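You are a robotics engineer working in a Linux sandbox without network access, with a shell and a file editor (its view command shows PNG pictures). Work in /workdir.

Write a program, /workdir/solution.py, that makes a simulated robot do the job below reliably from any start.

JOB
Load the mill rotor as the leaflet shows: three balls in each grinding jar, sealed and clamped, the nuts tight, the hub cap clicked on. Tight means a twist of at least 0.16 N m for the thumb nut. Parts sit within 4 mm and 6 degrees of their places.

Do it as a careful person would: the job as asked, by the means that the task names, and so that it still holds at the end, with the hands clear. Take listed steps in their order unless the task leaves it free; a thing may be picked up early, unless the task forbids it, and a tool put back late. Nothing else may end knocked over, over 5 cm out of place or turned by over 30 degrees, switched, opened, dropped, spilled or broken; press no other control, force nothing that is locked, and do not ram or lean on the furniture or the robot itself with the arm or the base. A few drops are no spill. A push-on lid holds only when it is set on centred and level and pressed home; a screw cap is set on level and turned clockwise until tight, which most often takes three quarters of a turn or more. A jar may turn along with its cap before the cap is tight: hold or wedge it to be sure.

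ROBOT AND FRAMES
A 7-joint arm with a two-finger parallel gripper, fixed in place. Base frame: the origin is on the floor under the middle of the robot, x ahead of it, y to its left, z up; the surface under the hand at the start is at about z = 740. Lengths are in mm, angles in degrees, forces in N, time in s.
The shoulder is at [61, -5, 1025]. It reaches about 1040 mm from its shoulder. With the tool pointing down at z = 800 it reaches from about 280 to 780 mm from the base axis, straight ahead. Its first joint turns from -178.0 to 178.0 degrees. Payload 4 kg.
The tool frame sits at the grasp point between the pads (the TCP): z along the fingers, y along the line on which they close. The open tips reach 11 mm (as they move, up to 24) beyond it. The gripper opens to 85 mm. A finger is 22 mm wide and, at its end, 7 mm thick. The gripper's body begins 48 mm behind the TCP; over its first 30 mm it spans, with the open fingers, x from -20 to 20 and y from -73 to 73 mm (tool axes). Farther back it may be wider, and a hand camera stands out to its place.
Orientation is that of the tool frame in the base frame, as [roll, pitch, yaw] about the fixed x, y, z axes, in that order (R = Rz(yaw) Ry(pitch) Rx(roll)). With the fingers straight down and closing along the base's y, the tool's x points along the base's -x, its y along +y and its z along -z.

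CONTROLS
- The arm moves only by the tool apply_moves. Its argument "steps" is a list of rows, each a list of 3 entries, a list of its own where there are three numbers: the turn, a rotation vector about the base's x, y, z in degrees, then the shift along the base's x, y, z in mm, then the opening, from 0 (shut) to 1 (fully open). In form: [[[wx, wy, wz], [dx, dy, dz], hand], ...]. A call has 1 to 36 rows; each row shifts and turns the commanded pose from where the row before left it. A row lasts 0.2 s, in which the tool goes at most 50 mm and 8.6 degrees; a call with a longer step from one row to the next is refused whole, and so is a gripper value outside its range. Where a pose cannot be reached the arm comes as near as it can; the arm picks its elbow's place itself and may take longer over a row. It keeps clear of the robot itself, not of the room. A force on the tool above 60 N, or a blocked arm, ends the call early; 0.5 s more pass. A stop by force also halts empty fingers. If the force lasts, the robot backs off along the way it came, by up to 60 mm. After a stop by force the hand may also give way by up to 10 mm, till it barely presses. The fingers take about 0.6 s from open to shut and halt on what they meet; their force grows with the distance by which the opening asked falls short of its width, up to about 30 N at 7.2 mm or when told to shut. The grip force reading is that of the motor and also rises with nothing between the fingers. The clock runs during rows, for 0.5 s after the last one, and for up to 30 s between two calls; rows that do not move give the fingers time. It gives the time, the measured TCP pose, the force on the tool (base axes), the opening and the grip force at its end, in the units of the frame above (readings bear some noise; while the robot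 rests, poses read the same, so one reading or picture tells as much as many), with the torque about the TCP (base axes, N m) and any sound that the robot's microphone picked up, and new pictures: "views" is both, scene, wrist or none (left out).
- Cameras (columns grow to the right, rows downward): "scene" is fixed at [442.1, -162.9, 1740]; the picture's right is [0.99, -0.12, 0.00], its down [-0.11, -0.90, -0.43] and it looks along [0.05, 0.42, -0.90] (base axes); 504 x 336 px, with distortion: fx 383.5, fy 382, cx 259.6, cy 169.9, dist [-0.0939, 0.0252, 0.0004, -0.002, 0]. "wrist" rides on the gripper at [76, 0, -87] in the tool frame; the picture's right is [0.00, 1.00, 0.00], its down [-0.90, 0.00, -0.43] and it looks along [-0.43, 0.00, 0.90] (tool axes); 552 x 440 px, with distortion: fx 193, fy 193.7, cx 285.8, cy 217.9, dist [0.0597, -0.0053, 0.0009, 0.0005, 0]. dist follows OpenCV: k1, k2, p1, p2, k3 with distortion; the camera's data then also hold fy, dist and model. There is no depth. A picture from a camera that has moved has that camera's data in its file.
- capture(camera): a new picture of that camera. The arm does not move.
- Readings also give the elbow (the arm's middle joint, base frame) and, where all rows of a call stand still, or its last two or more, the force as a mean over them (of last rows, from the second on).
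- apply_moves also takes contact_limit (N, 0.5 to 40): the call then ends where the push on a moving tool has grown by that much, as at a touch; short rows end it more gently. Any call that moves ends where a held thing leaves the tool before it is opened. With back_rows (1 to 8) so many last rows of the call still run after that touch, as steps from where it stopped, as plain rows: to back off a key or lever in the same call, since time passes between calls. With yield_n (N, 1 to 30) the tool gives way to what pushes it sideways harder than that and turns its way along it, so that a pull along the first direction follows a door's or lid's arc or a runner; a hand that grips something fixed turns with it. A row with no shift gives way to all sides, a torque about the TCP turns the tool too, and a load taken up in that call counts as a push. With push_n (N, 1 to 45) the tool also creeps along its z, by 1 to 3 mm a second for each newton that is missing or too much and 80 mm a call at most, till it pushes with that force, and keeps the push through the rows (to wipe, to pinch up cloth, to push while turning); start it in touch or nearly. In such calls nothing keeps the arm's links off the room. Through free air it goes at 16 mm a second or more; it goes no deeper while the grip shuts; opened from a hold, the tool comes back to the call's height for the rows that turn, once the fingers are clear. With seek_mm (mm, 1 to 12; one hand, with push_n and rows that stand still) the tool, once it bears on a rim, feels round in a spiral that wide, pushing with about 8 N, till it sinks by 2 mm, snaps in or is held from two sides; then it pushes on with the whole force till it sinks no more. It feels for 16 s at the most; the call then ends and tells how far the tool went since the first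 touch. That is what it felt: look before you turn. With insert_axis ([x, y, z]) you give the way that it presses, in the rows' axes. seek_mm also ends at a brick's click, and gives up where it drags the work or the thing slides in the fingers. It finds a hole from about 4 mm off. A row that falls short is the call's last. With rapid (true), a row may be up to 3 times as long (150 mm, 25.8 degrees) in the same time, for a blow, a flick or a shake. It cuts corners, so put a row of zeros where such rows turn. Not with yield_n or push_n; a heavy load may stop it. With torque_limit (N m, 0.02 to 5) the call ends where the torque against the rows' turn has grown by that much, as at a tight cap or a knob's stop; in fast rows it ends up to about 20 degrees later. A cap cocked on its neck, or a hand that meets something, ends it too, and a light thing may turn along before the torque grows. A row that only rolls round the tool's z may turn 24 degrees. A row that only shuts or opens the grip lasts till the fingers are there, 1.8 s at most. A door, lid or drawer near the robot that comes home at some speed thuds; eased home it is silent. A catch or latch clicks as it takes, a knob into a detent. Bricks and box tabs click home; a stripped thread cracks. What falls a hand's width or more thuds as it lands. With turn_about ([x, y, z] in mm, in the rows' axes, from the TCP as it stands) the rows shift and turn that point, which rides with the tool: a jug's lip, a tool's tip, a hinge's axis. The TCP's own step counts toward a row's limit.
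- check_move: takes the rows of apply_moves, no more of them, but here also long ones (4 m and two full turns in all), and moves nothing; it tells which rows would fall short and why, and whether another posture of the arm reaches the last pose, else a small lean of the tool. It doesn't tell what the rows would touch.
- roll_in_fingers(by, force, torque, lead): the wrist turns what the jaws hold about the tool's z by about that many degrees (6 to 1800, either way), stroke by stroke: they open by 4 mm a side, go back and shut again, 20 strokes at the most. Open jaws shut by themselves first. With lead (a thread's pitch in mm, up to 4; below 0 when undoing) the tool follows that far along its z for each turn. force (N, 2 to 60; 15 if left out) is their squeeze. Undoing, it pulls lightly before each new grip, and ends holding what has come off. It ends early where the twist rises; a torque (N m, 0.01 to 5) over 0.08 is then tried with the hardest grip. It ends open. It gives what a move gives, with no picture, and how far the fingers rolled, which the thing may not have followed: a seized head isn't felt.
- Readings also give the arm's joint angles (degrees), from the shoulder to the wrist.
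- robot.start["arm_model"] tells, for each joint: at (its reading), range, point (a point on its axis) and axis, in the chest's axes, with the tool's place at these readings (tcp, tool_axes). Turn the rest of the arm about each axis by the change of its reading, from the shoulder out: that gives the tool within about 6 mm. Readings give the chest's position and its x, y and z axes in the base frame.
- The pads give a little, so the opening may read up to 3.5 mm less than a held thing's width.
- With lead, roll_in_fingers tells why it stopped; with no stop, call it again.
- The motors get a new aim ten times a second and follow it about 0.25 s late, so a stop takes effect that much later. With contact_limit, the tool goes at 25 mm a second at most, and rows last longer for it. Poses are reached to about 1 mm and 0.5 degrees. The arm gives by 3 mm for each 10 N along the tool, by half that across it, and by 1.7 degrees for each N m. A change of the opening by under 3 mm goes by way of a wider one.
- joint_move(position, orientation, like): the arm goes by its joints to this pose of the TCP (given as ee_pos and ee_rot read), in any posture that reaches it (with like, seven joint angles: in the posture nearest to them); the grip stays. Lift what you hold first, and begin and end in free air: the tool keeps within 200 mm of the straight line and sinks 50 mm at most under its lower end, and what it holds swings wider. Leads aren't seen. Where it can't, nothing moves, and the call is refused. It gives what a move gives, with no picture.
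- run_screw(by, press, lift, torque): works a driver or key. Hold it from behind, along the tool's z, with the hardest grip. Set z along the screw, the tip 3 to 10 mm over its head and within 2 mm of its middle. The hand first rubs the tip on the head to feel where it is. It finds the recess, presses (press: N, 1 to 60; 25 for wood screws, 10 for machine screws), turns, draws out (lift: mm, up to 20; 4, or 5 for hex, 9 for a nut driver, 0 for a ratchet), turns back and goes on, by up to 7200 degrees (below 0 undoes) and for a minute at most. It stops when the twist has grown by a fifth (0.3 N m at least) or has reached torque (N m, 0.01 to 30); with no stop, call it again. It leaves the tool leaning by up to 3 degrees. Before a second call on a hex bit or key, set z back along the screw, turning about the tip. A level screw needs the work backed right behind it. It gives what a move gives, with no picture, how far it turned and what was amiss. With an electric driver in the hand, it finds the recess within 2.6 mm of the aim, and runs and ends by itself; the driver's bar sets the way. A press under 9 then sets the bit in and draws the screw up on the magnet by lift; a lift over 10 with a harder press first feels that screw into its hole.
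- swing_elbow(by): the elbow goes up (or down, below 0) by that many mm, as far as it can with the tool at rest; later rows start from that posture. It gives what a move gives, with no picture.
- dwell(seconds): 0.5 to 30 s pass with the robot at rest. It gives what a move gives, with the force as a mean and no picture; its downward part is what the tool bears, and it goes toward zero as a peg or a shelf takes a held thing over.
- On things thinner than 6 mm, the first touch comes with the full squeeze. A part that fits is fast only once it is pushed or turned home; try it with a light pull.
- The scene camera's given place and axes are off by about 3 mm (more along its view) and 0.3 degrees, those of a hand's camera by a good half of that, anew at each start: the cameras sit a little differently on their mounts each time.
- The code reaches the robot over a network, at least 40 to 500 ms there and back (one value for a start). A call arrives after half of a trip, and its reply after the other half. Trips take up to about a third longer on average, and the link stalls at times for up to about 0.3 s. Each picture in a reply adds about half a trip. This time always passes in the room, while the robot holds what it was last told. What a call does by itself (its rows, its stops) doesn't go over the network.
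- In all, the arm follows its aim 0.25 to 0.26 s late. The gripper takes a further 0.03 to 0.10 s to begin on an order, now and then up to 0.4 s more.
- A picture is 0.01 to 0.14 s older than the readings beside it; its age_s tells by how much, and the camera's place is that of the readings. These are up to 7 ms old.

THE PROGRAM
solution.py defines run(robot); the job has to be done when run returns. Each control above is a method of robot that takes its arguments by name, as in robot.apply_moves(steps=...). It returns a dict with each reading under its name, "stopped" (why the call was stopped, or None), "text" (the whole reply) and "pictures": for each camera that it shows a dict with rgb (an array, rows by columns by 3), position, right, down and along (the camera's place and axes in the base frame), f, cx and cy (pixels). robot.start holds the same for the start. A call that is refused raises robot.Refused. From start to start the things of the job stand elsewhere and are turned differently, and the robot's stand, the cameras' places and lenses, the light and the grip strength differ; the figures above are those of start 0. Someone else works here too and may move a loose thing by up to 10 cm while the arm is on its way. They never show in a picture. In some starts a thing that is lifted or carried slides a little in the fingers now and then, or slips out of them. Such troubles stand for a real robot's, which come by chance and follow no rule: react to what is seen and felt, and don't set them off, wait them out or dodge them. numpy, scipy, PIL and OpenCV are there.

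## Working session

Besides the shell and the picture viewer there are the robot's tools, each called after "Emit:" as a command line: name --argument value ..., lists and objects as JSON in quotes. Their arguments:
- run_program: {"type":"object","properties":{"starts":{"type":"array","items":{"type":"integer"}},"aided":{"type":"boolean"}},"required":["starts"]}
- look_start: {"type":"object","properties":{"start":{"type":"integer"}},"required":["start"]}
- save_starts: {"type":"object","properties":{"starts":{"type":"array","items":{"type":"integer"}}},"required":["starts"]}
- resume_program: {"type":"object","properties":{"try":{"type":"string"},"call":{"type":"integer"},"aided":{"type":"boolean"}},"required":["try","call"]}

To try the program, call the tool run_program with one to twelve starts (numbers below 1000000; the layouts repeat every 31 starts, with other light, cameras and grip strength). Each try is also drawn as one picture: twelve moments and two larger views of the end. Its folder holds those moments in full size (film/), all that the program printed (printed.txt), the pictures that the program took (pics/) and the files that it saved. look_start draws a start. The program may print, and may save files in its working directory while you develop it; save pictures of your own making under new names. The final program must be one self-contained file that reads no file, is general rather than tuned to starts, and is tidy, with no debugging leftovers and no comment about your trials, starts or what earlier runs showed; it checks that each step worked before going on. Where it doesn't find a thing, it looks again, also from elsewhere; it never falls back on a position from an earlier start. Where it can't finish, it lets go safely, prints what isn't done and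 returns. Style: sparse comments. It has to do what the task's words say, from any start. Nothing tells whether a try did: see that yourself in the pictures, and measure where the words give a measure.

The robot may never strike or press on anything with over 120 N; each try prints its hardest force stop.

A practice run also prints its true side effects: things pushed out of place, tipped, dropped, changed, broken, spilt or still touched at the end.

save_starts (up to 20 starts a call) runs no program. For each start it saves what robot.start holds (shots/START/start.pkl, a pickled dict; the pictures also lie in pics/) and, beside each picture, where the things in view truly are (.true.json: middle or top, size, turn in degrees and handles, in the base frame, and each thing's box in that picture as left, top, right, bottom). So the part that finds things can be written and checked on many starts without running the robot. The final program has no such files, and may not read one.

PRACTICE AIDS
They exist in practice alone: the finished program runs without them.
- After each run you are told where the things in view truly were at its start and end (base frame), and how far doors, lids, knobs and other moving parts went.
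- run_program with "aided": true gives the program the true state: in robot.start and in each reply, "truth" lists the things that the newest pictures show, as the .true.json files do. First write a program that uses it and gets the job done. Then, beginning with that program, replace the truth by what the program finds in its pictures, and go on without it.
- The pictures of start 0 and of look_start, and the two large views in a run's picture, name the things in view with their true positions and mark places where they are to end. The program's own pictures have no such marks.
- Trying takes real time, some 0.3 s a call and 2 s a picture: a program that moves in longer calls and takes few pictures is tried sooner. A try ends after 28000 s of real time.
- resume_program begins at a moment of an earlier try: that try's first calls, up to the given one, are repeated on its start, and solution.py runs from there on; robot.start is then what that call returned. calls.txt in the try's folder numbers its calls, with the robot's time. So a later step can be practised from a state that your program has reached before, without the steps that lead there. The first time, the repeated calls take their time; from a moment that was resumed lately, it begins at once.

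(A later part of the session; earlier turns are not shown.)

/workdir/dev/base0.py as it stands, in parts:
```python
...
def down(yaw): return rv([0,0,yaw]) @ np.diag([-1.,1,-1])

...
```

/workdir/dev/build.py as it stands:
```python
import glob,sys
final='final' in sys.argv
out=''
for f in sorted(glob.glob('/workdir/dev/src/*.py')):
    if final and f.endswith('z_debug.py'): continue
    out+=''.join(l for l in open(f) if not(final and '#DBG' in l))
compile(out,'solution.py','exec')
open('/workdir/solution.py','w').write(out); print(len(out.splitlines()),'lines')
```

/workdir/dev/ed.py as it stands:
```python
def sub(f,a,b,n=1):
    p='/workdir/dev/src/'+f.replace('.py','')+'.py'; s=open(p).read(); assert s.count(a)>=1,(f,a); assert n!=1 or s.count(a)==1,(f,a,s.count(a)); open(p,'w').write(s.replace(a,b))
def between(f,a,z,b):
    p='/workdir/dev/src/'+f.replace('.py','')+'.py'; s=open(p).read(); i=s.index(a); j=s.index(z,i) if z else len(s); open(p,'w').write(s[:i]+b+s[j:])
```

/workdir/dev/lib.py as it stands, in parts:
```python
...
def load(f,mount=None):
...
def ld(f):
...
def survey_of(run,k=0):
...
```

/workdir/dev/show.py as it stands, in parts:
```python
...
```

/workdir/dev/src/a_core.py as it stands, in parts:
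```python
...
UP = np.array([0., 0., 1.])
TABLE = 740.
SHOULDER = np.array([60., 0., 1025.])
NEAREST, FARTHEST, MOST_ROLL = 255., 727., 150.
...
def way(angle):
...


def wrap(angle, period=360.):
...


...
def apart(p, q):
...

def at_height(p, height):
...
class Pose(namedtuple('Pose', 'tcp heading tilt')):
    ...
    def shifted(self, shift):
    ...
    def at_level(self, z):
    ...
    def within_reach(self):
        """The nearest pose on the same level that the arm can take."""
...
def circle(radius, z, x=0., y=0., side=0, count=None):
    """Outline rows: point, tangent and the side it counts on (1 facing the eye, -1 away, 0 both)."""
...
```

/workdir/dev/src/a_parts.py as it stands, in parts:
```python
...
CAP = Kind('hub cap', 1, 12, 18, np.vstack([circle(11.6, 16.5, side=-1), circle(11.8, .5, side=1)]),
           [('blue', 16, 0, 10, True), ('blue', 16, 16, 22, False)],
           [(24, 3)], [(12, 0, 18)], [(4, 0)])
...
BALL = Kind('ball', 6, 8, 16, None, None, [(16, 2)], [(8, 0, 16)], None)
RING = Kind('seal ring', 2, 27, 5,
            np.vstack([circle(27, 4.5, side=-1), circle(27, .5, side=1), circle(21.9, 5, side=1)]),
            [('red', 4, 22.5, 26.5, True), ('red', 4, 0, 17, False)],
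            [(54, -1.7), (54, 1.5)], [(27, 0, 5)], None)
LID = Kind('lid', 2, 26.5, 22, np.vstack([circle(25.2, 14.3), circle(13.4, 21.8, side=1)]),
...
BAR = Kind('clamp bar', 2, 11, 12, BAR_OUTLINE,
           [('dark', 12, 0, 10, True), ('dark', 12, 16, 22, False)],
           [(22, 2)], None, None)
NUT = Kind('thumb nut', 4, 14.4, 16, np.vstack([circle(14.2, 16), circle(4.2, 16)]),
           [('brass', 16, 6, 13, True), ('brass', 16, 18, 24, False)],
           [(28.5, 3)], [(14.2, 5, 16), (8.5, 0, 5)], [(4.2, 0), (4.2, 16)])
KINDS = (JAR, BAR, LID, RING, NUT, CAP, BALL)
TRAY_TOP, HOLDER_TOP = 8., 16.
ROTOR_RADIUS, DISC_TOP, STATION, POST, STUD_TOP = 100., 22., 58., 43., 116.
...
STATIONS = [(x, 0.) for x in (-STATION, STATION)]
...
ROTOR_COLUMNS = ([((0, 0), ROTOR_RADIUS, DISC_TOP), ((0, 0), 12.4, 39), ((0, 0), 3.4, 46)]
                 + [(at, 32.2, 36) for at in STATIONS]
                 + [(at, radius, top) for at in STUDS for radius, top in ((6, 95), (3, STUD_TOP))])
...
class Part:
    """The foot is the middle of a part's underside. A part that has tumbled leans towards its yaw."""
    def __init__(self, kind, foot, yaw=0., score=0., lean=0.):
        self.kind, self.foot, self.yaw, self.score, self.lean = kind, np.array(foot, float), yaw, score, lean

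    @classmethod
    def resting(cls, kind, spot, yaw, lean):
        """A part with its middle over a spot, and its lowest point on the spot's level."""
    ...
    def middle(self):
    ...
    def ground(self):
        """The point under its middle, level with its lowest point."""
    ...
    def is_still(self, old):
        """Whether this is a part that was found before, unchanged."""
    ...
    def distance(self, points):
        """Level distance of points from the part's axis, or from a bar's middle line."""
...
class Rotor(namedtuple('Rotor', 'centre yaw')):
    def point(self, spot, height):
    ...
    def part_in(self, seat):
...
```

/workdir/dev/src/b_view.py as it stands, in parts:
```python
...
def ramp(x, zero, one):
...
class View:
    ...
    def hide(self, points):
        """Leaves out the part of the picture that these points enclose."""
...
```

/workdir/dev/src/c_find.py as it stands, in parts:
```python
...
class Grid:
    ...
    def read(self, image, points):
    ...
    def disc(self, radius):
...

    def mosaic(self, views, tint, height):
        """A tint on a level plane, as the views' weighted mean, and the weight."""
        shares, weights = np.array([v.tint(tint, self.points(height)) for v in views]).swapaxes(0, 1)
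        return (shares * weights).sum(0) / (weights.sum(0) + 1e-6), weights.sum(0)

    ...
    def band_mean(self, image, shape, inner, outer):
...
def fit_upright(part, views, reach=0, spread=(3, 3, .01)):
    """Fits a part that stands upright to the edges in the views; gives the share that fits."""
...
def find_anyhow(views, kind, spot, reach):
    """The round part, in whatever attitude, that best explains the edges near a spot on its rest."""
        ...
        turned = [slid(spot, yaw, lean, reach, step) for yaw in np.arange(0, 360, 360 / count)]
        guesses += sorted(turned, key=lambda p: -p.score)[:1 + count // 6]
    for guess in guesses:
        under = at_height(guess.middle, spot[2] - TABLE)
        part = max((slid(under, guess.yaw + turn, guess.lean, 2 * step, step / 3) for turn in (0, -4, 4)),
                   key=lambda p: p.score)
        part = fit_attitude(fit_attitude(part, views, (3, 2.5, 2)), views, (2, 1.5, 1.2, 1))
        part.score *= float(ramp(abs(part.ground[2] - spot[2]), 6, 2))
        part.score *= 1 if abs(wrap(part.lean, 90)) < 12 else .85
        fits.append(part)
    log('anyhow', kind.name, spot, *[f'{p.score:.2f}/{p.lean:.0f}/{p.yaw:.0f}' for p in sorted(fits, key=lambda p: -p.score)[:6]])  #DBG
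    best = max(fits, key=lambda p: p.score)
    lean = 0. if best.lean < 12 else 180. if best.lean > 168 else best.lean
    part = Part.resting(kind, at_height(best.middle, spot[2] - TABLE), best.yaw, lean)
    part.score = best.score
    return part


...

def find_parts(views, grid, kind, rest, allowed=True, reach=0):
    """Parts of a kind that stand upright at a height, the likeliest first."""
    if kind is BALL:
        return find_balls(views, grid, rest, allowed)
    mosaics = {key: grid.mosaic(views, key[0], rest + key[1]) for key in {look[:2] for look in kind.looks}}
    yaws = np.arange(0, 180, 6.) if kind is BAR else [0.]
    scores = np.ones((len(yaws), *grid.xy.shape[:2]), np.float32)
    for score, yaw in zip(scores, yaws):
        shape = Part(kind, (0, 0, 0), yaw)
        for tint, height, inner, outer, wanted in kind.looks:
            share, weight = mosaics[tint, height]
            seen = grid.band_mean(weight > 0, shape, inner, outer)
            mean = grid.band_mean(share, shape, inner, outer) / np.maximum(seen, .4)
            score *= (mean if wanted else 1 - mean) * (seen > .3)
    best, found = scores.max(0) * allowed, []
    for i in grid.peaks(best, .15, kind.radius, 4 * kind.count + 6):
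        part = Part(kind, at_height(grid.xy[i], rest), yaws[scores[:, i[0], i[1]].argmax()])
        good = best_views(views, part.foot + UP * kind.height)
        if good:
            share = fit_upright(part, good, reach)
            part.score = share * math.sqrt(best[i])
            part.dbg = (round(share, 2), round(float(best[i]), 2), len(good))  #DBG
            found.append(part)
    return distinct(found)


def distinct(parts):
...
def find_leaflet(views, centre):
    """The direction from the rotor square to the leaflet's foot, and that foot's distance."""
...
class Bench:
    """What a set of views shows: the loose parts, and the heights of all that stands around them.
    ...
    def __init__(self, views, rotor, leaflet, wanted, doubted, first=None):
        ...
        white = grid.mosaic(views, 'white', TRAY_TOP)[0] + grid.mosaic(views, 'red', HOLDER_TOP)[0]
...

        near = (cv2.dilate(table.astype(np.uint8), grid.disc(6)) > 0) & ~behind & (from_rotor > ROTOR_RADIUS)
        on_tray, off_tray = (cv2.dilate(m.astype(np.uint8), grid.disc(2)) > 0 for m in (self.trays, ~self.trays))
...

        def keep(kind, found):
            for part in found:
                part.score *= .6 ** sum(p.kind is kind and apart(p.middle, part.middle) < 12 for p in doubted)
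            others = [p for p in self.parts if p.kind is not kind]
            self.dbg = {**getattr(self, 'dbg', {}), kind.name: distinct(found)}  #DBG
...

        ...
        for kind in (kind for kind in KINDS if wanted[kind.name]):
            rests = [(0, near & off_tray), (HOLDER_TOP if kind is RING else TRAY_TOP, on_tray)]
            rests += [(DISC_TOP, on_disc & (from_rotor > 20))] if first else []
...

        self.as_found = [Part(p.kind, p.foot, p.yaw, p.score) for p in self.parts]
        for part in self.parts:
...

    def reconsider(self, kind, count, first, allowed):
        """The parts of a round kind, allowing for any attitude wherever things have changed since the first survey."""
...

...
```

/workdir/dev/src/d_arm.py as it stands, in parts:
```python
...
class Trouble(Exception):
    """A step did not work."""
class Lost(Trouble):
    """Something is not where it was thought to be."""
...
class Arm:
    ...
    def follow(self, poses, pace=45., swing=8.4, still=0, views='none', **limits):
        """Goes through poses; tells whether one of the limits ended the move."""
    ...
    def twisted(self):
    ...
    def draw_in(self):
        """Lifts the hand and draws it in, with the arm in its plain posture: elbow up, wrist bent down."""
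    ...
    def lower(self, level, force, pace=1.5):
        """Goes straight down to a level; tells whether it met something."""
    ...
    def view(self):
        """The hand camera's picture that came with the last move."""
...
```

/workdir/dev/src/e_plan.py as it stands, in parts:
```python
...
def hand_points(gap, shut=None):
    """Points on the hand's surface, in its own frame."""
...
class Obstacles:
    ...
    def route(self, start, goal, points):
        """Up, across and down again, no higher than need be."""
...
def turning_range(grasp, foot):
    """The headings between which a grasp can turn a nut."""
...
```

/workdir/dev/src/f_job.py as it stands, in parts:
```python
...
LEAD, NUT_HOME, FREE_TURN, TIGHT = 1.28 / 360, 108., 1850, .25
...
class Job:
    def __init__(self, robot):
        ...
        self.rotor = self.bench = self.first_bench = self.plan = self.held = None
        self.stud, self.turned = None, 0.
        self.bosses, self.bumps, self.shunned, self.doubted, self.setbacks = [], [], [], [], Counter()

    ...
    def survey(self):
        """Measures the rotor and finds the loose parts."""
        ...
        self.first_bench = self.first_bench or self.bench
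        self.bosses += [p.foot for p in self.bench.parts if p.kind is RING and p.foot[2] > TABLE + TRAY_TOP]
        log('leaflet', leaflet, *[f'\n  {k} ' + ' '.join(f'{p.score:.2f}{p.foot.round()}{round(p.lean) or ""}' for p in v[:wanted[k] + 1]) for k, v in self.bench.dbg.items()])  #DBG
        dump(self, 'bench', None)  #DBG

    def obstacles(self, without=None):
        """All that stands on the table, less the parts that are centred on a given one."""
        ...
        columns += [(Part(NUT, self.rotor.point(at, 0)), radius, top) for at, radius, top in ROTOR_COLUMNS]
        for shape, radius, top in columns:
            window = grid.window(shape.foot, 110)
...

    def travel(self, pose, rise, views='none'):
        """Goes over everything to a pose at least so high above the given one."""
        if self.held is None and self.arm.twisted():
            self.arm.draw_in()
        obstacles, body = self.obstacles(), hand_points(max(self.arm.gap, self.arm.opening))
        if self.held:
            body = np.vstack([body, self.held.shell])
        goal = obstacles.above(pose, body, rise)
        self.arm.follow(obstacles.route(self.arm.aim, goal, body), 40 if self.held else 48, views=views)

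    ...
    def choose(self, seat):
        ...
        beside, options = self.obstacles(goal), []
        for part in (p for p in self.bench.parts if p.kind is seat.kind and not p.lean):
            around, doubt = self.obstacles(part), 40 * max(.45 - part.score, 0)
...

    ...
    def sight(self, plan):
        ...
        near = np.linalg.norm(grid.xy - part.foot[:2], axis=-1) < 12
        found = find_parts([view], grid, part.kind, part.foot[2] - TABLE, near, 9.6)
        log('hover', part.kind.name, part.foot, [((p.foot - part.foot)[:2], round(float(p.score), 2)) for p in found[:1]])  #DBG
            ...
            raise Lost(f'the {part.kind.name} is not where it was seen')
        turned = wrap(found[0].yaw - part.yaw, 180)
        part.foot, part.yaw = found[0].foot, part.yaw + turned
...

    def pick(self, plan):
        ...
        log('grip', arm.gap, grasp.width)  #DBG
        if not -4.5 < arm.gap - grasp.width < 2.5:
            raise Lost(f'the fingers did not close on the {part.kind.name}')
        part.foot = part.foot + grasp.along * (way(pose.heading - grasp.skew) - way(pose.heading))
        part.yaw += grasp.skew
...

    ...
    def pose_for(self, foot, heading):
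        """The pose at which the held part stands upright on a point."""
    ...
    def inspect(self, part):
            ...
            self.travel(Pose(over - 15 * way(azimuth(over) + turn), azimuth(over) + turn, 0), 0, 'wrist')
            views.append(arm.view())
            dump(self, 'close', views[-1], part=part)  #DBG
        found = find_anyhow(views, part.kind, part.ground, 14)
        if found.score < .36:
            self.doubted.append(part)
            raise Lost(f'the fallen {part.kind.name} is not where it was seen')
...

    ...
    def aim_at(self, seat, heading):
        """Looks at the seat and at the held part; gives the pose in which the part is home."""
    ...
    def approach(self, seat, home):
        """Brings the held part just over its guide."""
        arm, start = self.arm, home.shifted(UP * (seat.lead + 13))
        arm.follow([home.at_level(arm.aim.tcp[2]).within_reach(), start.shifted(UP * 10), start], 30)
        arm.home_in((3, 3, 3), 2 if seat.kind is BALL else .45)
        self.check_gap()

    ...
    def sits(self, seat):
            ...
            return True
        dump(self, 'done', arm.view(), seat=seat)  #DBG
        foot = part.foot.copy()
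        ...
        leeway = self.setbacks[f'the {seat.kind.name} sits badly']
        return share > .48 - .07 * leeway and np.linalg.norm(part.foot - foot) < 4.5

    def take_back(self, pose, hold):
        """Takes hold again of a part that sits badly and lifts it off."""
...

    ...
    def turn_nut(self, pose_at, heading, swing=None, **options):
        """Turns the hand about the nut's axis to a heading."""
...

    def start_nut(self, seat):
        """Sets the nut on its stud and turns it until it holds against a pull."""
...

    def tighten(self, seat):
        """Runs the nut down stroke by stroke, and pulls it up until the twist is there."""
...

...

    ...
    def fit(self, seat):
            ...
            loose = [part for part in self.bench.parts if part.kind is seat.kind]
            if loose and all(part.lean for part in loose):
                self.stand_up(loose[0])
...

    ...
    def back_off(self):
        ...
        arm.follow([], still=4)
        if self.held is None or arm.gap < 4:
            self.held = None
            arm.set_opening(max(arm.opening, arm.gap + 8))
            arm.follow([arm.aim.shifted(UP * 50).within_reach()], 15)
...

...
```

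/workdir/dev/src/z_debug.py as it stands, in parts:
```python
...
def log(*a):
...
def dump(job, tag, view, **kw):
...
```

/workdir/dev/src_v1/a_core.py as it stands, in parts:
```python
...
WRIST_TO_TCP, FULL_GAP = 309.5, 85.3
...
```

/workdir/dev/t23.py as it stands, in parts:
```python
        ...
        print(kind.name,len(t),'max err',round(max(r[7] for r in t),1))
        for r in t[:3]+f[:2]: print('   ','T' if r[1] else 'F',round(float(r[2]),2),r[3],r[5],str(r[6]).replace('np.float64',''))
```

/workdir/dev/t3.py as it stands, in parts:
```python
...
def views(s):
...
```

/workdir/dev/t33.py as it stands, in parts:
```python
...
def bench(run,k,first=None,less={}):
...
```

View /workdir/v/a.png

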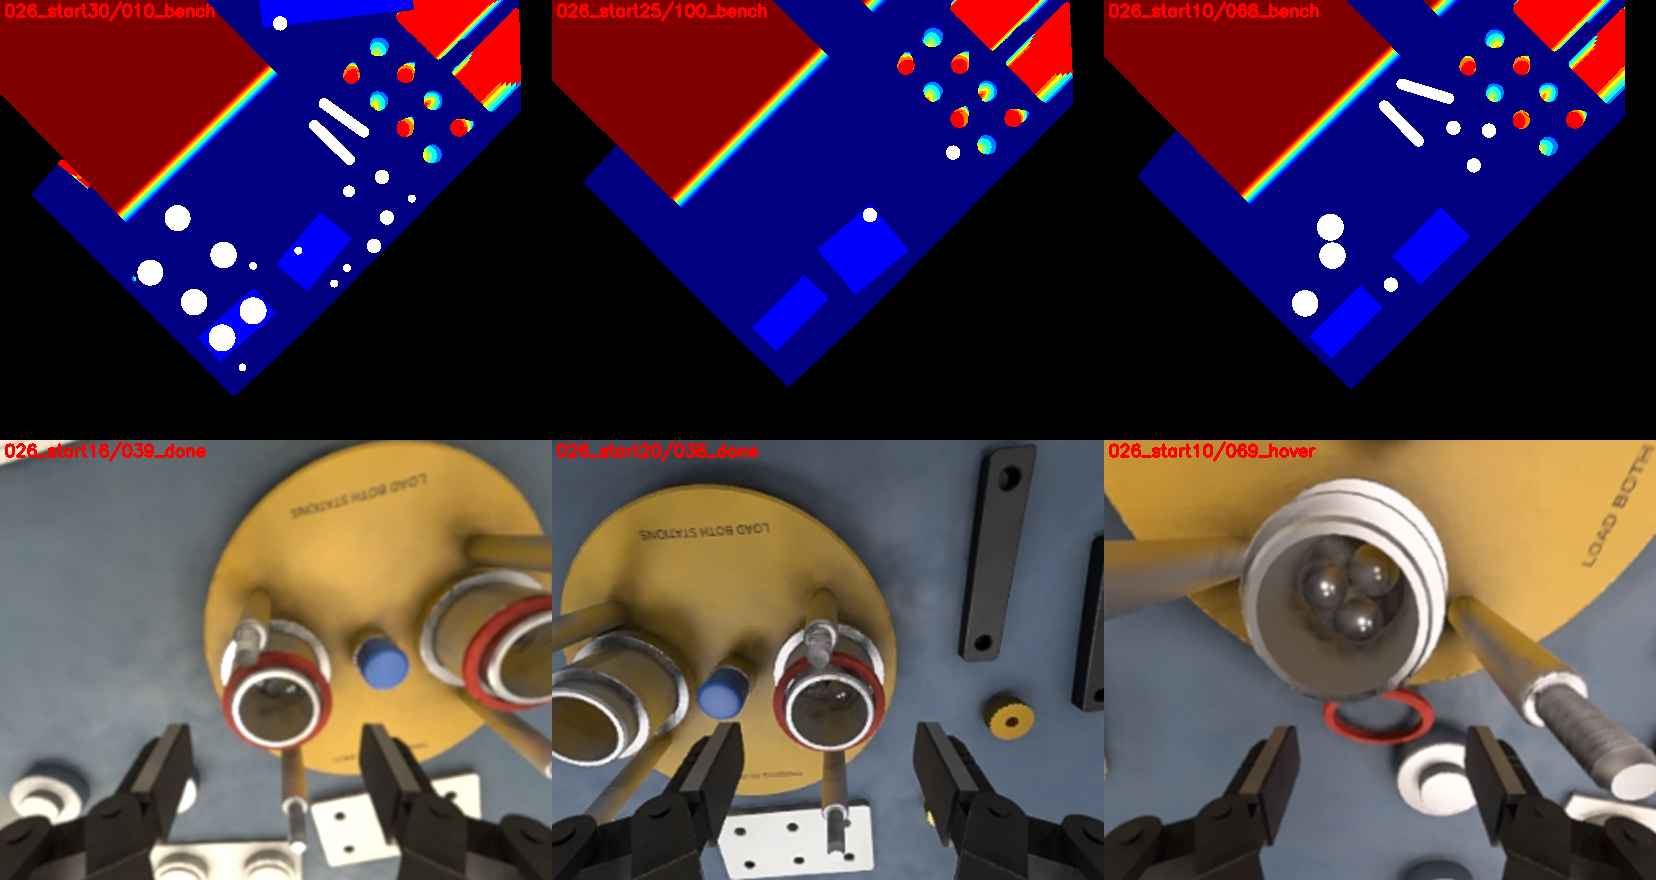

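```bash
cd /workdir/dev; cp -r src src_v2; cat > e4.py <<'EOF'
from ed import *
# ---- parts
sub('a_parts', "[(54, -1.7), (54, 1.5)], [(27, 0, 5)], None)", "[(54, -1.7), (54, 1.5)], [(27, 0, 5)], [(21.9, 0), (21.9, 5)])")
sub('a_parts', """        self.kind, self.foot, self.yaw, self.score, self.lean = kind, np.array(foot, float), yaw, score, lean
""", """        self.kind, self.foot, self.yaw, self.score, self.lean = kind, np.array(foot, float), yaw, score, lean
        self.suspect = bool(lean)
""")
sub('a_parts', """A part that has tumbled leans towards its yaw.\"\"\"""", """A part that has tumbled leans towards its yaw;
    one that may have is suspect.\"\"\"""")
# ---- finding
sub('c_find', """    lean = 0. if best.lean < 12 else 180. if best.lean > 168 else best.lean
    part = Part.resting(kind, at_height(best.middle, spot[2] - TABLE), best.yaw, lean)
""", """    yaw, lean = (best.yaw + 180, 180 - best.lean) if kind is RING and best.lean > 90 else (best.yaw, best.lean)
    square = 5 if kind is RING else 12
    lean = 0. if lean < square else 180. if lean > 180 - square else lean
    part = Part.resting(kind, at_height(best.middle, spot[2] - TABLE), yaw, lean)
""")
sub('c_find', """        part.score *= 1 if abs(wrap(part.lean, 90)) < 12 else .85
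""", """        part.score *= 1 if abs(wrap(part.lean, 90)) < 12 or kind is RING else .85
""")
between('c_find', "        near = (cv2.dilate(table", "        def keep(", '''        near = (grid.widened(table, 12) & ~behind & (from_rotor > ROTOR_RADIUS - 10)
                & (np.linalg.norm(grid.xy - SHOULDER[:2], axis=-1) < FARTHEST + WRIST_TO_TCP))
        on_tray = grid.widened(self.trays, 4)
        on_disc = np.all([np.linalg.norm(grid.xy - rotor.point(at, 0)[:2], axis=-1) > 36 for at in STATIONS], 0)
        on_disc &= (from_rotor < ROTOR_RADIUS) & (from_rotor > 20) & (first is not None)
        self.rests = {0: near, TRAY_TOP: on_tray & near, HOLDER_TOP: on_tray & near, DISC_TOP: on_disc}

''')
sub('c_find', "grid.widened(table, 12)", "grid.widened(table, 6)")
sub('c_find', "grid.widened(self.trays, 4)", "grid.widened(self.trays, 2)")
sub('c_find', """    def mosaic(self""", """    def widened(self, mask, margin):
        return cv2.dilate(mask.astype(np.uint8), self.disc(margin)) > 0

    def mosaic(self""")
between('c_find', "            rests = [(0, near & off_tray)", "        self.as_found", '''            keep(kind, [part for rest, where in self.rests.items() if where.any() and (rest != HOLDER_TOP or kind is RING)
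                        for part in find_parts(views, grid, kind, rest, where)])
        for kind in (kind for kind in KINDS if first and kind.bores and wanted[kind.name]):
            keep(kind, self.reconsider(kind, wanted[kind.name], first, near | on_disc))

''')
sub('c_find', "part.score *= .6 ** sum(p.kind is kind and apart(p.middle, part.middle) < 12 for p in doubted)",
 "part.score *= .6 ** sum(p.kind is kind and apart(p.middle, part.middle) < 12\n                                        and abs(p.ground[2] - part.ground[2]) < 4 for p in doubted)")
between('c_find', "    def reconsider(", None, '''    def rests_at(self, point):
        """The heights of what a part may be resting on there."""
        return [rest for rest, where in self.rests.items() if self.grid.read(where, point)] or [0]

    def find_fallen(self, views, kind, spot, reach):
        found = [find_anyhow(views, kind, at_height(spot, rest), reach) for rest in self.rests_at(spot)]
        return max(found, key=lambda part: part.score)

    def reconsider(self, kind, count, first, allowed):
        """The parts of a round kind, in any attitude wherever things have changed since the first survey."""
        def filled(views):
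            heights = (min(1.5 * kind.radius, 2 * kind.height), kind.height)
            tint = {NUT.name: 'brass', CAP.name: 'blue', RING.name: 'red'}.get(kind.name)
            if tint:
                return np.array([grid.mosaic(views, tint, height)[0] for height in heights])
            mosaics = [(grid.mosaic(views, 'table', height), grid.mosaic(views, 'yellow', height)) for height in heights]
            return np.array([(1 - table - yellow) * (weight > 0) for (table, weight), (yellow, _) in mosaics])

        def weighed(part, least):
            part.score *= max(float(ramp(grid.read(fresh, part.middle), .05, .2)), least)
            return part

        grid, found = self.grid, []
        unchanged = {part: old for part, old in product(self.parts, first.as_found) if part.is_still(old)}
        fixed = np.all([old.distance(grid.xy) > old.kind.radius + 8
                        for old in first.as_found if old not in unchanged.values()], 0)
        inner, outer = (.7, 1.05) if kind is RING else (0, .7)
        fresh = np.max([grid.band_mean(gain, Part(kind, 0 * UP), inner * kind.radius, outer * kind.radius)
                        for gain in filled(self.views) - fixed * filled(first.views)], 0) * allowed
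        for part in (p for p in self.parts if p.kind is kind):
            if part not in unchanged:
                other = weighed(self.find_fallen(self.views, kind, part.foot, 8), 0)
                part = other if other.lean and other.score > .42 else weighed(part, .6)
            found.append(part)
        searched = [part for part in self.parts + found if part.score > .4 or part in unchanged]
        for _ in range(5):
            untried = fresh * np.all([p.distance(grid.xy) > p.kind.radius + .6 * kind.radius for p in searched], 0)
            if sum(part.score > .4 or part in unchanged for part in distinct(found)) >= count or untried.max() < .1:
                break
            spot = at_height(grid.xy[np.unravel_index(untried.argmax(), fresh.shape)], 0)
            log('fresh', kind.name, spot, untried.max())  #DBG
            found.append(weighed(self.find_fallen(self.views, kind, spot, .8 * kind.radius), 0))
            searched += [found[-1], Part(BALL, spot)]
        return found
''')
# ---- job
sub('f_job', "        self.stud, self.turned = None, 0.\n", "        self.stud, self.turned, self.dropped = None, 0., set()\n")
sub('f_job', """        self.bosses += [p.foot for p in self.bench.parts if p.kind is RING and p.foot[2] > TABLE + TRAY_TOP]
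""", """        self.bosses = [p.foot for p in self.first_bench.as_found if p.kind is RING and p.foot[2] > TABLE + TRAY_TOP]
        for part in (p for p in self.bench.parts if p.kind.bores and p.kind.name in self.dropped):
            part.suspect |= not any(part.is_still(old) for old in self.first_bench.as_found)
""")
sub('f_job', """    def travel(self, pose, rise, views='none'):
        \"\"\"Goes over everything to a pose at least so high above the given one.\"\"\"
        if self.held is None and self.arm.twisted():
            self.arm.draw_in()
        obstacles, body = self.obstacles(), hand_points(max(self.arm.gap, self.arm.opening))
        if self.held:
            body = np.vstack([body, self.held.shell])
""", """    def body(self):
        \"\"\"Points on the hand and in what it holds.\"\"\"
        points = [hand_points(max(self.arm.gap, self.arm.opening))]
        if self.held:
            shell = self.held.shell
            points += [shell, (shell + shell.mean(0)) / 2]
        return np.vstack(points)

    def travel(self, pose, rise, views='none'):
        \"\"\"Goes over everything to a pose at least so high above the given one.\"\"\"
        if self.held is None and self.arm.twisted():
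            self.arm.draw_in()
        obstacles, body = self.obstacles(), self.body()
""")
sub('f_job', "if p.kind is seat.kind and not p.lean):", "if p.kind is seat.kind and not p.suspect):")
sub('f_job', "if loose and all(part.lean for part in loose):", "if loose and all(part.suspect for part in loose):")
between('f_job', "        found = find_parts([view], grid, part.kind", "        turned = wrap(found", '''        rests = {part.foot[2] - TABLE, *(self.bench.rests_at(part.foot) if part.kind is not BALL else ())}
        found = [p for rest in rests for p in find_parts([view], grid, part.kind, rest, near, 9.6)]
        found.sort(key=lambda p: -p.score - .1 * (abs(p.foot[2] - part.foot[2]) < 2))
        log('hover', part.kind.name, part.foot, [(p.foot - part.foot, round(float(p.score), 2)) for p in found[:1]], *[round(float(p.score), 2) for p in found[1:]])  #DBG
        if not found or found[0].score < .3:
            self.doubted.append(part)
            raise Lost(f'the {part.kind.name} is not where it was seen')
''')
sub('f_job', """        if not -4.5 < arm.gap - grasp.width < 2.5:
""", """        if not -4.5 < arm.gap - grasp.width < 2.5:
            self.doubted.append(part)
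""")
sub('f_job', """            views.append(arm.view())
""", """            views.append(arm.view())
            for shape, radius, top in self.rotor_columns():
                if top > part.top - TABLE and shape.kind is not BAR:
                    views[-1].hide(np.vstack([circle(radius, z, *shape.foot[:2])[:, :3] for z in (part.top, TABLE + top)]))
""")
sub('f_job', "found = find_anyhow(views, part.kind, part.ground, 14)", "found = self.bench.find_fallen(views, part.kind, part.ground, 14)")
between('f_job', "    def obstacles(self", "        for shape, radius, top in columns:", '''    def rotor_columns(self, without=None):
        """The rotor and what is on it, as shape, radius and height."""
        parts = [self.rotor.part_in(seat) for seat in self.done if seat.kind is not BALL]
        return ([(p, p.kind.radius, p.top - TABLE) for p in parts if not without or apart(p.foot, without.foot) > 5]
                + [(Part(NUT, self.rotor.point(at, 0)), radius, top) for at, radius, top in ROTOR_COLUMNS])

    def obstacles(self, without=None):
        """All that stands on the table, less the parts that are centred on a given one."""
        grid, heights = self.bench.grid, self.bench.heights.copy()
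        columns = [(p, p.kind.radius, p.top - TABLE) for p in self.bench.parts]
        columns += [(Part(RING, foot), 20, HOLDER_TOP + 10) for foot in self.bosses]
        columns = [c for c in columns if not without or apart(c[0].foot, without.foot) > 5]
        columns += [(Part(NUT, point), 2, point[2] - TABLE) for point in self.bumps] + self.rotor_columns(without)
''')
sub('f_job', """        arm.follow([home.at_level(arm.aim.tcp[2]).within_reach(), start.shifted(UP * 10), start], 30)
""", """        arm.follow(self.obstacles().route(arm.aim, start.shifted(UP * 10), self.body()) + [start], 30)
""")
between('f_job', "    def start_nut(", "    def tighten(", '''    def holds_fast(self):
        """Tugs at the nut; tells whether it stays down."""
        arm, start, level = self.arm, self.arm.aim, self.arm.tcp[2]
        for rise in range(6, 16, 3):
            arm.follow([start.shifted(UP * rise)], 3, still=3)
            log('tug', arm.force, round(arm.tcp[2] - level, 1), rise)  #DBG
            if arm.force[2] < -3:
                break
            if arm.tcp[2] > level + 4.5:
                return False
        arm.follow([start.shifted(UP * 1.2)], 4)
        return True

    def start_nut(self, seat):
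        """Sets the nut on its stud and turns it until it holds against a pull."""
        arm = self.arm
        last, first = turning_range(self.plan.grasp, self.rotor.part_in(seat).foot)
        last = max(last, first - 190)
        for shift in [0 * UP] * 2 + [1.1 * way(angle) for angle in range(0, 360, 90)]:
            home = self.aim_at(seat, first).shifted(shift)
            self.approach(seat, home)
            touched = arm.lower(home.tcp[2] - 6, seat.push, 1.2)
            log('nut touch', touched, arm.tcp - home.tcp)  #DBG
            if touched and arm.tcp[2] > home.tcp[2] + 5:
                raise Trouble('something is on the stud already')
            if touched:
                foot = arm.aim.tcp + arm.aim.axes @ self.held.offset
                self.stud, self.turned = foot, first - last
                self.turn_nut(lambda h: self.pose_for(foot - UP * (1.2 + LEAD * (first - h)), h), last, 8.4)
                if self.holds_fast():
                    self.held = None
                    return
                self.stud = None
            arm.follow([arm.aim.at_level(max(arm.aim.tcp[2], home.tcp[2] + 12))], 6)
        raise Trouble('the thumb nut does not take its thread')

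''')
sub('f_job', """        if self.held is None or arm.gap < 4:
            self.held = None
""", """        if self.held and arm.gap < 4:
            self.dropped.add(self.plan.part.kind.name)
        elif self.held and self.stud is not None and not self.holds_fast():
            self.stud = None
        if self.held is None or arm.gap < 4 or self.stud is not None:
            self.held = None
""")
sub('f_job', "return share > .48 - .07 * leeway and", "return share > (.4 if seat.kind is RING else .48) - .07 * leeway and")
EOF
python3 e4.py; python3 build.py; cd ../runs; grep -h "^verify seal" 01*/log.txt 020*/log.txt | sed 's/np.float64//g' | awk '$NF<0.5' | head -20; cd ../dev; cat t20.py | head -30; cat truth.py
```

```text
1720 lines
verify seal ring [ 0.84 -0.93  1.06] -0.0 0.35
verify seal ring [-1.43 -2.6  -0.38] 0.0 0.43
verify seal ring [-0.59  0.39 -1.13] 0.0 0.45
verify seal ring [ 0.48  0.87 -1.04] 0.0 0.49
verify seal ring [ 1.13  0.42 -0.62] 0.0 0.4
from lib import *
K={k.name:k for k in KINDS}
ims=[]
for f in sys.argv[1:]:
    f=glob.glob(f'/workdir/runs/{f}*.pkl')[0]; v=ld(f); d=v.d
    if 'seat' in d:
        k,spot,h=d['seat']; R=Rotor(*d['rotor']); p=Part(K[k],R.point(spot,NUT_HOME if k=='thumb nut' else h),R.yaw); s=fit_upright(p,[v],2.4,(1.5,1.5,1))
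    else:
        P=d['part']; k=P['kind']; g=Grid(P['foot'],90,1.5); near=np.linalg.norm(g.xy-P['foot'][:2],axis=-1)<12
        p=find_parts([v],g,K[k],P['foot'][2]-TABLE,near,9.6)[0]; s=p.dbg
    n={'jar':'grinding jar','lid':'grinding jar lid'}.get(k,k)
    t=min([t for t in d['truth'] if t['name']==n],key=lambda t:apart(t['centre'],p.foot),default=None)
    print(f[14:],p.foot,round(p.yaw,1),s,t and (t['centre'],t['foot_top_z']))
    im=overlay(v,placed(p.kind.outline,p.foot,rot(UP*p.yaw)),3,22); s=min(440/im.shape[0],500/im.shape[1]); ims.append(cv2.resize(im,None,fx=s,fy=s))
cv2.imwrite('/workdir/v/a.png',tile(ims,4))
import json,numpy as np
def truth(s):
    T={}
    for c in ('scene','wrist'):
        for t in json.load(open(f'/workdir/shots/{s%31}/pics/000_{c}.true.json'))['things']:
            T[(t['name'],tuple(t['centre']))]=t
    return list(T.values())
```

```bash
cd /workdir/runs; L=$(for d in 01* 020*; do [ -f $d/log.txt ] && grep -B1 "^verify seal" $d/log.txt | grep -v "^--" | sed 's/np.float64//g' | paste - - | awk -v d=$d '$NF<0.5{sub(/\[/,"",$1); printf "%s/%03d ", d,$1}'; done); echo $L; cd ../dev; python3 t20.py $L 026_start16/039 026_start20/038
```

```text
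015_start7/065 017_start14/036 020_start16/036 020_start16/039 020_start23/036
015_start7/065_done.pkl [612.36 286.64 807.57] 135.4 0.39325842696629215 ([614.0, 289.0, 816.0], [805.0, 827.0])
017_start14/036_done.pkl [719.76 148.8  807.62] 137.1 0.42696629213483145 ([722.0, 151.0, 816.0], [805.0, 828.0])
020_start16/036_done.pkl [596.36 171.86 806.87] 131.7 0.449438202247191 ([597.0, 172.0, 810.0], [808.0, 813.0])
020_start16/039_done.pkl [597.43 172.34 806.96] 131.7 0.4943820224719101 ([597.0, 172.0, 810.0], [808.0, 813.0])
020_start23/036_done.pkl [624.28 201.73 807.38] 132.4 0.4044943820224719 ([624.0, 202.0, 810.0], [808.0, 813.0])
026_start16/039_done.pkl [519.83 256.95 806.76] 131.7 0.48314606741573035 ([520.0, 257.0, 810.0], [808.0, 813.0])
026_start20/038_done.pkl [603.77 243.25 807.29] 127.8 0.48314606741573035 ([604.0, 243.0, 810.0], [808.0, 813.0])
```

View /workdir/v/a.png

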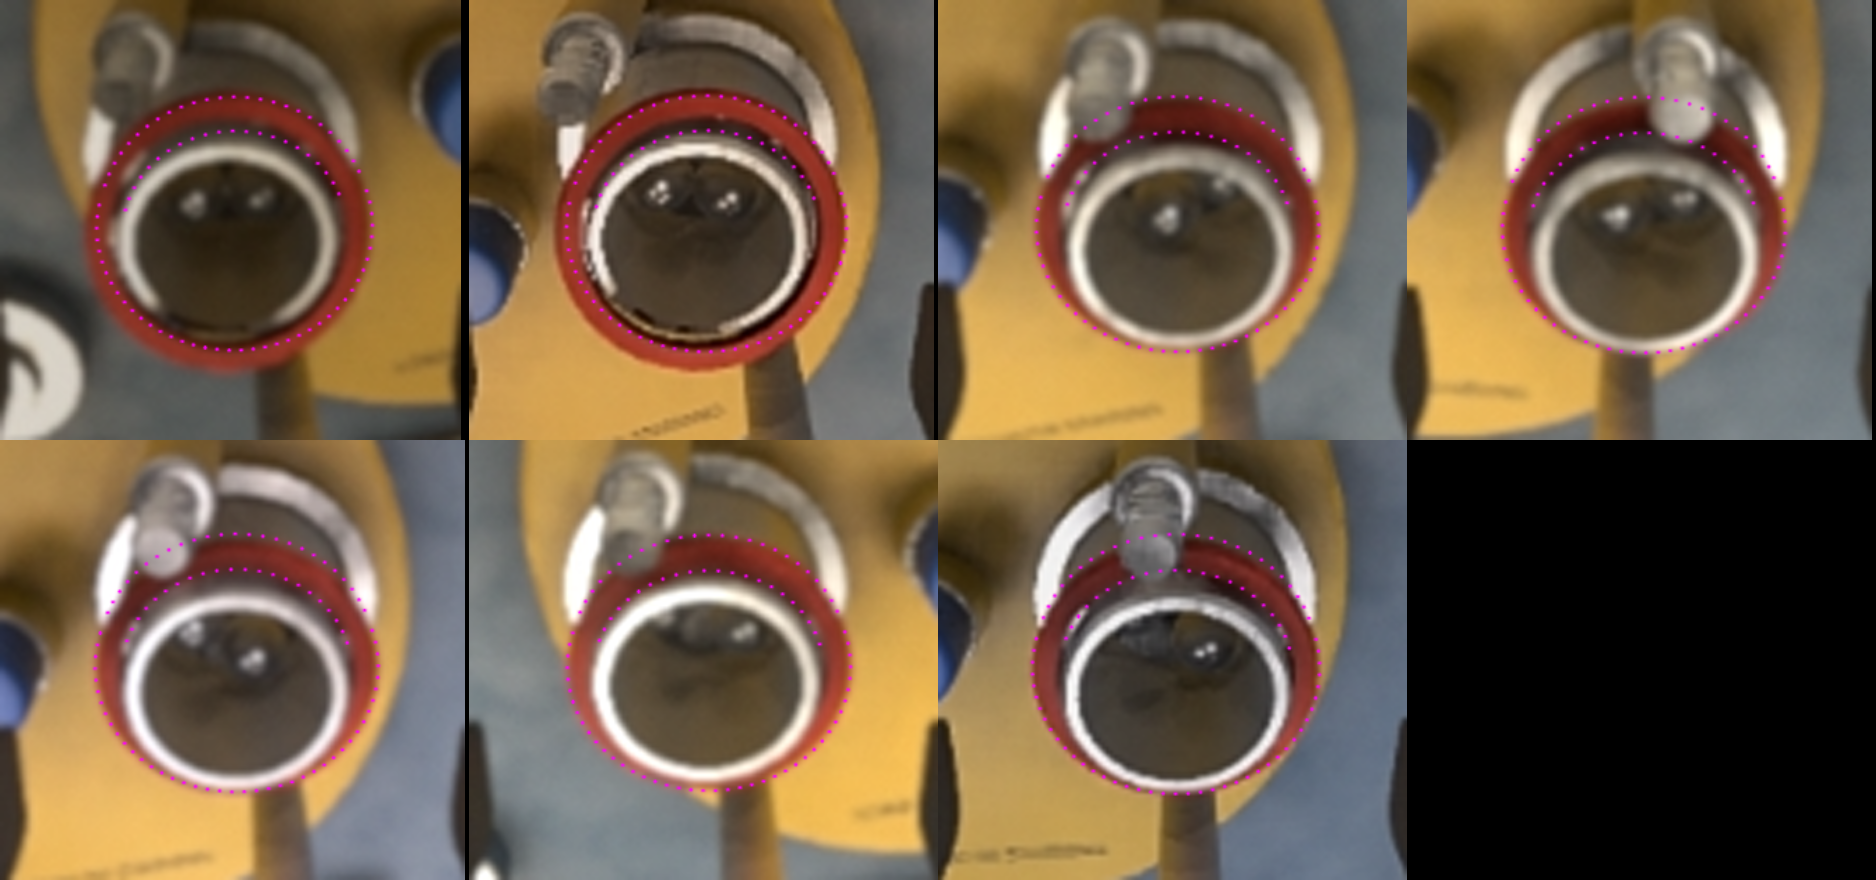

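```bash
cd /workdir/dev; cat > t37.py <<'EOF'
from lib import *
out=[]
for f in sorted(glob.glob('/workdir/runs/0[12]*/*_done.pkl')):
    d=pickle.load(open(f,'rb'))
    if d['seat'][0]!='seal ring' or 'tablelog' not in d: continue
    v=ld(f); R=Rotor(*d['rotor']); foot=R.point(d['seat'][1],68)
    t=min([t for t in d['truth'] or [] if t['name']=='seal ring'],key=lambda t:apart(t['centre'],foot),default=None)
    def red(r,z):
        s,w=v.tint('red',circle(r,z)[:,:3]+foot); return (s*(w>0)).mean()
    out.append((f[14:-9],t and t['centre'][2],red(19,11),red(30,2.5),red(31,2.5),red(32,2.5),red(24.5,5)))
for k in (2,3,4,5):
    print(k,[(o[0],o[1],round(float(o[k]),2)) for o in sorted(out,key=lambda o:-o[k])[:5]])
print([(o[0],o[1],round(float(o[6]),2)) for o in sorted(out,key=lambda o:o[6])[:5]],len(out))
print([(o[0],o[1],np.array(o[2:])) for o in out if o[1]!=810])
EOF
python3 t37.py
```

```text
2 [('017_start14/036', 816.0, 0.01), ('015_start7/065', 816.0, 0.01), ('026_start29/037', 810.0, 0.0), ('015_start3/036', 810.0, 0.0), ('015_start3/039', 810.0, 0.0)]
3 [('015_start7/065', 816.0, 0.33), ('017_start14/036', 816.0, 0.32), ('017_start14/039', 810.0, 0.16), ('017_start2/036', 810.0, 0.07), ('017_start27/036', 810.0, 0.07)]
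4 [('015_start7/065', 816.0, 0.27), ('017_start14/036', 816.0, 0.27), ('017_start14/039', 810.0, 0.07), ('017_start27/036', 810.0, 0.03), ('017_start14/042', 810.0, 0.02)]
5 [('017_start14/036', 816.0, 0.23), ('015_start7/065', 816.0, 0.2), ('017_start14/039', 810.0, 0.03), ('017_start27/036', 810.0, 0.0), ('020_start23/039', 810.0, 0.0)]
[('020_start21/040', 810.0, 0.55), ('017_start27/042', 810.0, 0.59), ('015_start3/039', 810.0, 0.6), ('026_start25/039', 810.0, 0.64), ('017_start14/039', 810.0, 0.67)] 80
[('015_start7/065', 816.0, array([0.01, 0.33, 0.27, 0.2 , 0.84], dtype=float32)), ('017_start14/036', 816.0, array([0.01, 0.32, 0.27, 0.23, 0.76], dtype=float32))]
```

```bash
cd /workdir/dev; cat > e5.py <<'EOF'
from ed import *
sub('c_find', "def find_parts(", '''def ring_is_cocked(view, foot):
    """A ring that has not gone down shows red over the jar's mouth or well outside it."""
    shares = [view.tint('red', foot + circle(radius, z)[:, :3]) for radius, z in ((19, 11), (32, 2.5))]
    return sum((share * (weight > 0)).mean() for share, weight in shares) > .1


def find_parts(''')
between('f_job', "        dump(self, 'done'", "    def take_back", '''        view, foot = arm.view(), part.foot.copy()
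        dump(self, 'done', view, seat=seat)  #DBG
        share = fit_upright(part, [view], 2.4, (1.5, 1.5, 1))
        log('verify', seat.kind.name, part.foot - foot, round(part.yaw - self.rotor.yaw, 1), round(share, 2))  #DBG
        least = .48 - .07 * self.setbacks[f'the {seat.kind.name} sits badly']
        if seat.kind is RING:
            least = 1 if ring_is_cocked(view, foot) else least - .18
        return share > least and np.linalg.norm(part.foot - foot) < 4.5

''')
EOF
python3 e5.py; python3 build.py; cat > t38.py <<'EOF'
from lib import *
import multiprocessing as mp
N={'jar':'grinding jar','lid':'grinding jar lid','ball':'grinding ball'}
def one(run):
    cv2.setNumThreads(1)
    V,B=survey_of(run,0); R=Rotor(*B['rotor']); b=Bench(V,R,find_leaflet(V[:3],R.centre),{x.name:x.count for x in KINDS},[])
    T={}
    for v in V:
        for t in v.d['truth'] or []: T[t['name'],tuple(np.round(t['centre'],-1))]=t
    out=[]; lo={}; hi={}
    for k in KINDS:
        tt=[t for t in T.values() if t['name']==N.get(k.name,k.name)]
        P=[p for p in b.parts if p.kind is k]
        if len(P)<k.count: out.append(f'few {k.name} {len(P)}')
        for p in P:
            t=min(tt,key=lambda t:apart(t['centre'],p.foot),default=None)
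            if t is None or apart(t['centre'],p.foot)>4 or abs(t['centre'][2]-p.middle[2])>3: out.append(f'{k.name} {p.score:.2f} {p.middle.round()} vs {t and t["centre"]}')
        lo[k.name]=min(p.score for p in P); hi[k.name]=max([p.score for p in b.dbg[k.name] if p not in P],default=0)
    return run,out,lo,hi
if __name__=='__main__':
    runs=sorted(os.path.basename(os.path.dirname(f)) for p in sys.argv[1:] for f in glob.glob(f'/workdir/runs/{p}*/010_bench.pkl'))
    with mp.Pool(4) as pool: res=pool.map(one,runs)
    for run,out,lo,hi in res:
        if out: print(run,out)
    for k in KINDS: print(k.name,'lo',np.sort([r[2][k.name] for r in res])[:4],'hi',np.sort([r[3][k.name] for r in res])[-4:], 'margin',np.sort([r[2][k.name]-r[3][k.name] for r in res])[:3])
    print(len(res))
EOF
nproc; time OMP_NUM_THREADS=1 python3 t38.py 017 020 026
```

```text
1728 lines
2
017_start1 ['thumb nut 0.95 [680.  61. 748.] vs [735.0, 109.0, 748.0]']
017_start11 ['thumb nut 0.98 [676. -47. 748.] vs None', 'thumb nut 0.97 [750.   6. 748.] vs None', 'thumb nut 0.96 [ 712. -119.  748.] vs None', 'thumb nut 0.84 [563. -83. 748.] vs None']
017_start13 ['thumb nut 0.97 [833.  64. 748.] vs [626.0, 12.0, 748.0]']
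017_start14 ['thumb nut 0.98 [731. -80. 748.] vs [684.0, -21.0, 748.0]', 'thumb nut 0.76 [ 687. -137.  748.] vs [684.0, -21.0, 748.0]']
017_start2 ['thumb nut 0.98 [767. -63. 748.] vs [650.0, -8.0, 748.0]', 'thumb nut 0.88 [546. -56. 748.] vs [650.0, -8.0, 748.0]']
017_start27 ['thumb nut 0.89 [470. -45. 748.] vs [734.0, -54.0, 748.0]', 'thumb nut 0.88 [315. -35. 748.] vs [734.0, -54.0, 748.0]', 'thumb nut 0.86 [379.  74. 748.] vs [734.0, -54.0, 748.0]']
017_start4 ['thumb nut 0.99 [597.  60. 748.] vs [642.0, 125.0, 748.0]', 'thumb nut 0.98 [706.  68. 748.] vs [642.0, 125.0, 748.0]', 'thumb nut 0.94 [771. 297. 748.] vs [642.0, 125.0, 748.0]']
017_start6 ['thumb nut 0.94 [732. -40. 748.] vs [664.0, -13.0, 748.0]', 'thumb nut 0.90 [832.  53. 748.] vs [664.0, -13.0, 748.0]']
017_start8 ['thumb nut 0.98 [711.  37. 748.] vs None', 'thumb nut 0.97 [615.  35. 748.] vs None', 'thumb nut 0.97 [720. 135. 748.] vs None', 'thumb nut 0.90 [764.  86. 748.] vs None']
017_start9 ['thumb nut 0.98 [652. -24. 748.] vs [679.0, 36.0, 748.0]', 'thumb nut 0.87 [790.  25. 748.] vs [679.0, 36.0, 748.0]', 'thumb nut 0.76 [504.  60. 748.] vs [679.0, 36.0, 748.0]']
020_start14 ['thumb nut 0.93 [731. -80. 748.] vs [684.0, -21.0, 748.0]', 'thumb nut 0.77 [ 687. -137.  748.] vs [684.0, -21.0, 748.0]']
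020_start16 ['thumb nut 0.83 [572. -44. 748.] vs [615.0, -85.0, 748.0]']
020_start17 ['thumb nut 0.96 [ 769. -154.  748.] vs None', 'thumb nut 0.95 [ 649. -155.  748.] vs None', 'thumb nut 0.95 [730. -99. 748.] vs None', 'thumb nut 0.92 [670. -85. 748.] vs None']
020_start18 ['thumb nut 0.94 [789. 212. 748.] vs [724.0, 97.0, 748.0]', 'thumb nut 0.93 [565.   8. 748.] vs [724.0, 97.0, 748.0]', 'thumb nut 0.87 [692.  32. 748.] vs [724.0, 97.0, 748.0]']
020_start19 ['thumb nut 0.95 [633.  12. 748.] vs None', 'thumb nut 0.95 [553.  24. 748.] vs None', 'thumb nut 0.93 [586. -32. 748.] vs None', 'thumb nut 0.93 [800. 190. 748.] vs None']
020_start20 ['thumb nut 0.97 [637. 115. 748.] vs [544.0, -28.0, 748.0]', 'thumb nut 0.94 [547.  92. 748.] vs [544.0, -28.0, 748.0]']
020_start21 ['thumb nut 0.97 [650.  13. 748.] vs None', 'thumb nut 0.96 [580. -63. 748.] vs None', 'thumb nut 0.94 [725.  10. 748.] vs None', 'thumb nut 0.91 [580.  15. 748.] vs None']
020_start23 ['thumb nut 0.79 [555. -10. 748.] vs None', 'thumb nut 0.77 [591.  27. 748.] vs None', 'thumb nut 0.73 [725.  69. 748.] vs None', 'thumb nut 0.66 [626.  85. 748.] vs None']
020_start25 ['thumb nut 0.85 [728.  24. 748.] vs [682.0, 71.0, 748.0]', 'thumb nut 0.83 [640. -23. 748.] vs [682.0, 71.0, 748.0]']
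020_start28 ['seal ring 0.54 [209. 391. 751.] vs [219.0, 390.0, 758.0]', 'thumb nut 0.94 [581.  46. 748.] vs [541.0, 88.0, 748.0]']
026_start14 ['thumb nut 0.96 [731. -80. 748.] vs [684.0, -21.0, 748.0]', 'thumb nut 0.79 [ 687. -137.  748.] vs [684.0, -21.0, 748.0]']
026_start16 ['thumb nut 0.85 [571. -44. 748.] vs [615.0, -85.0, 748.0]']
026_start17 ['thumb nut 0.98 [730. -99. 748.] vs None', 'thumb nut 0.97 [ 649. -155.  748.] vs None', 'thumb nut 0.95 [ 769. -154.  748.] vs None', 'thumb nut 0.95 [669. -85. 748.] vs None']
026_start20 ['thumb nut 0.98 [638. 114. 748.] vs [544.0, -28.0, 748.0]', 'thumb nut 0.93 [547.  92. 748.] vs [544.0, -28.0, 748.0]']
026_start25 ['thumb nut 0.90 [728.  23. 748.] vs [682.0, 71.0, 748.0]', 'thumb nut 0.85 [640. -23. 748.] vs [682.0, 71.0, 748.0]']
026_start28 ['thumb nut 0.96 [581.  46. 748.] vs [541.0, 88.0, 748.0]']
026_start29 ['thumb nut 0.96 [ 724. -177.  748.] vs [686.0, -221.0, 748.0]', 'thumb nut 0.90 [961.  -3. 748.] vs [745.0, -105.0, 748.0]']
026_start4 ['thumb nut 0.97 [597.  60. 748.] vs [642.0, 125.0, 748.0]', 'thumb nut 0.96 [771. 297. 748.] vs [642.0, 125.0, 748.0]', 'thumb nut 0.92 [706.  67. 748.] vs [642.0, 125.0, 748.0]']
jar lo [0.38 0.4  0.42 0.42] hi [0.29 0.3  0.3  0.3 ] margin [0.13 0.15 0.15]
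clamp bar lo [0.69 0.7  0.71 0.71] hi [0.28 0.3  0.3  0.33] margin [0.44 0.45 0.45]
lid lo [0.4  0.42 0.46 0.57] hi [0.23 0.24 0.25 0.26] margin [0.21 0.21 0.26]
seal ring lo [0.39 0.48 0.48 0.49] hi [0.11 0.11 0.12 0.16] margin [0.29 0.32 0.39]
thumb nut lo [0.66 0.74 0.75 0.76] hi [0.24 0.24 0.25 0.26] margin [0.41 0.51 0.54]
hub cap lo [0.34 0.4  0.55 0.55] hi [0 0 0 0] margin [0.34 0.4  0.55]
ball lo [0.39 0.39 0.39 0.4 ] hi [0.37 0.4  0.45 0.48] margin [-0.03  0.08  0.08]
36
real	4m12.738s
user	7m52.316s
sys	0m21.293s
```

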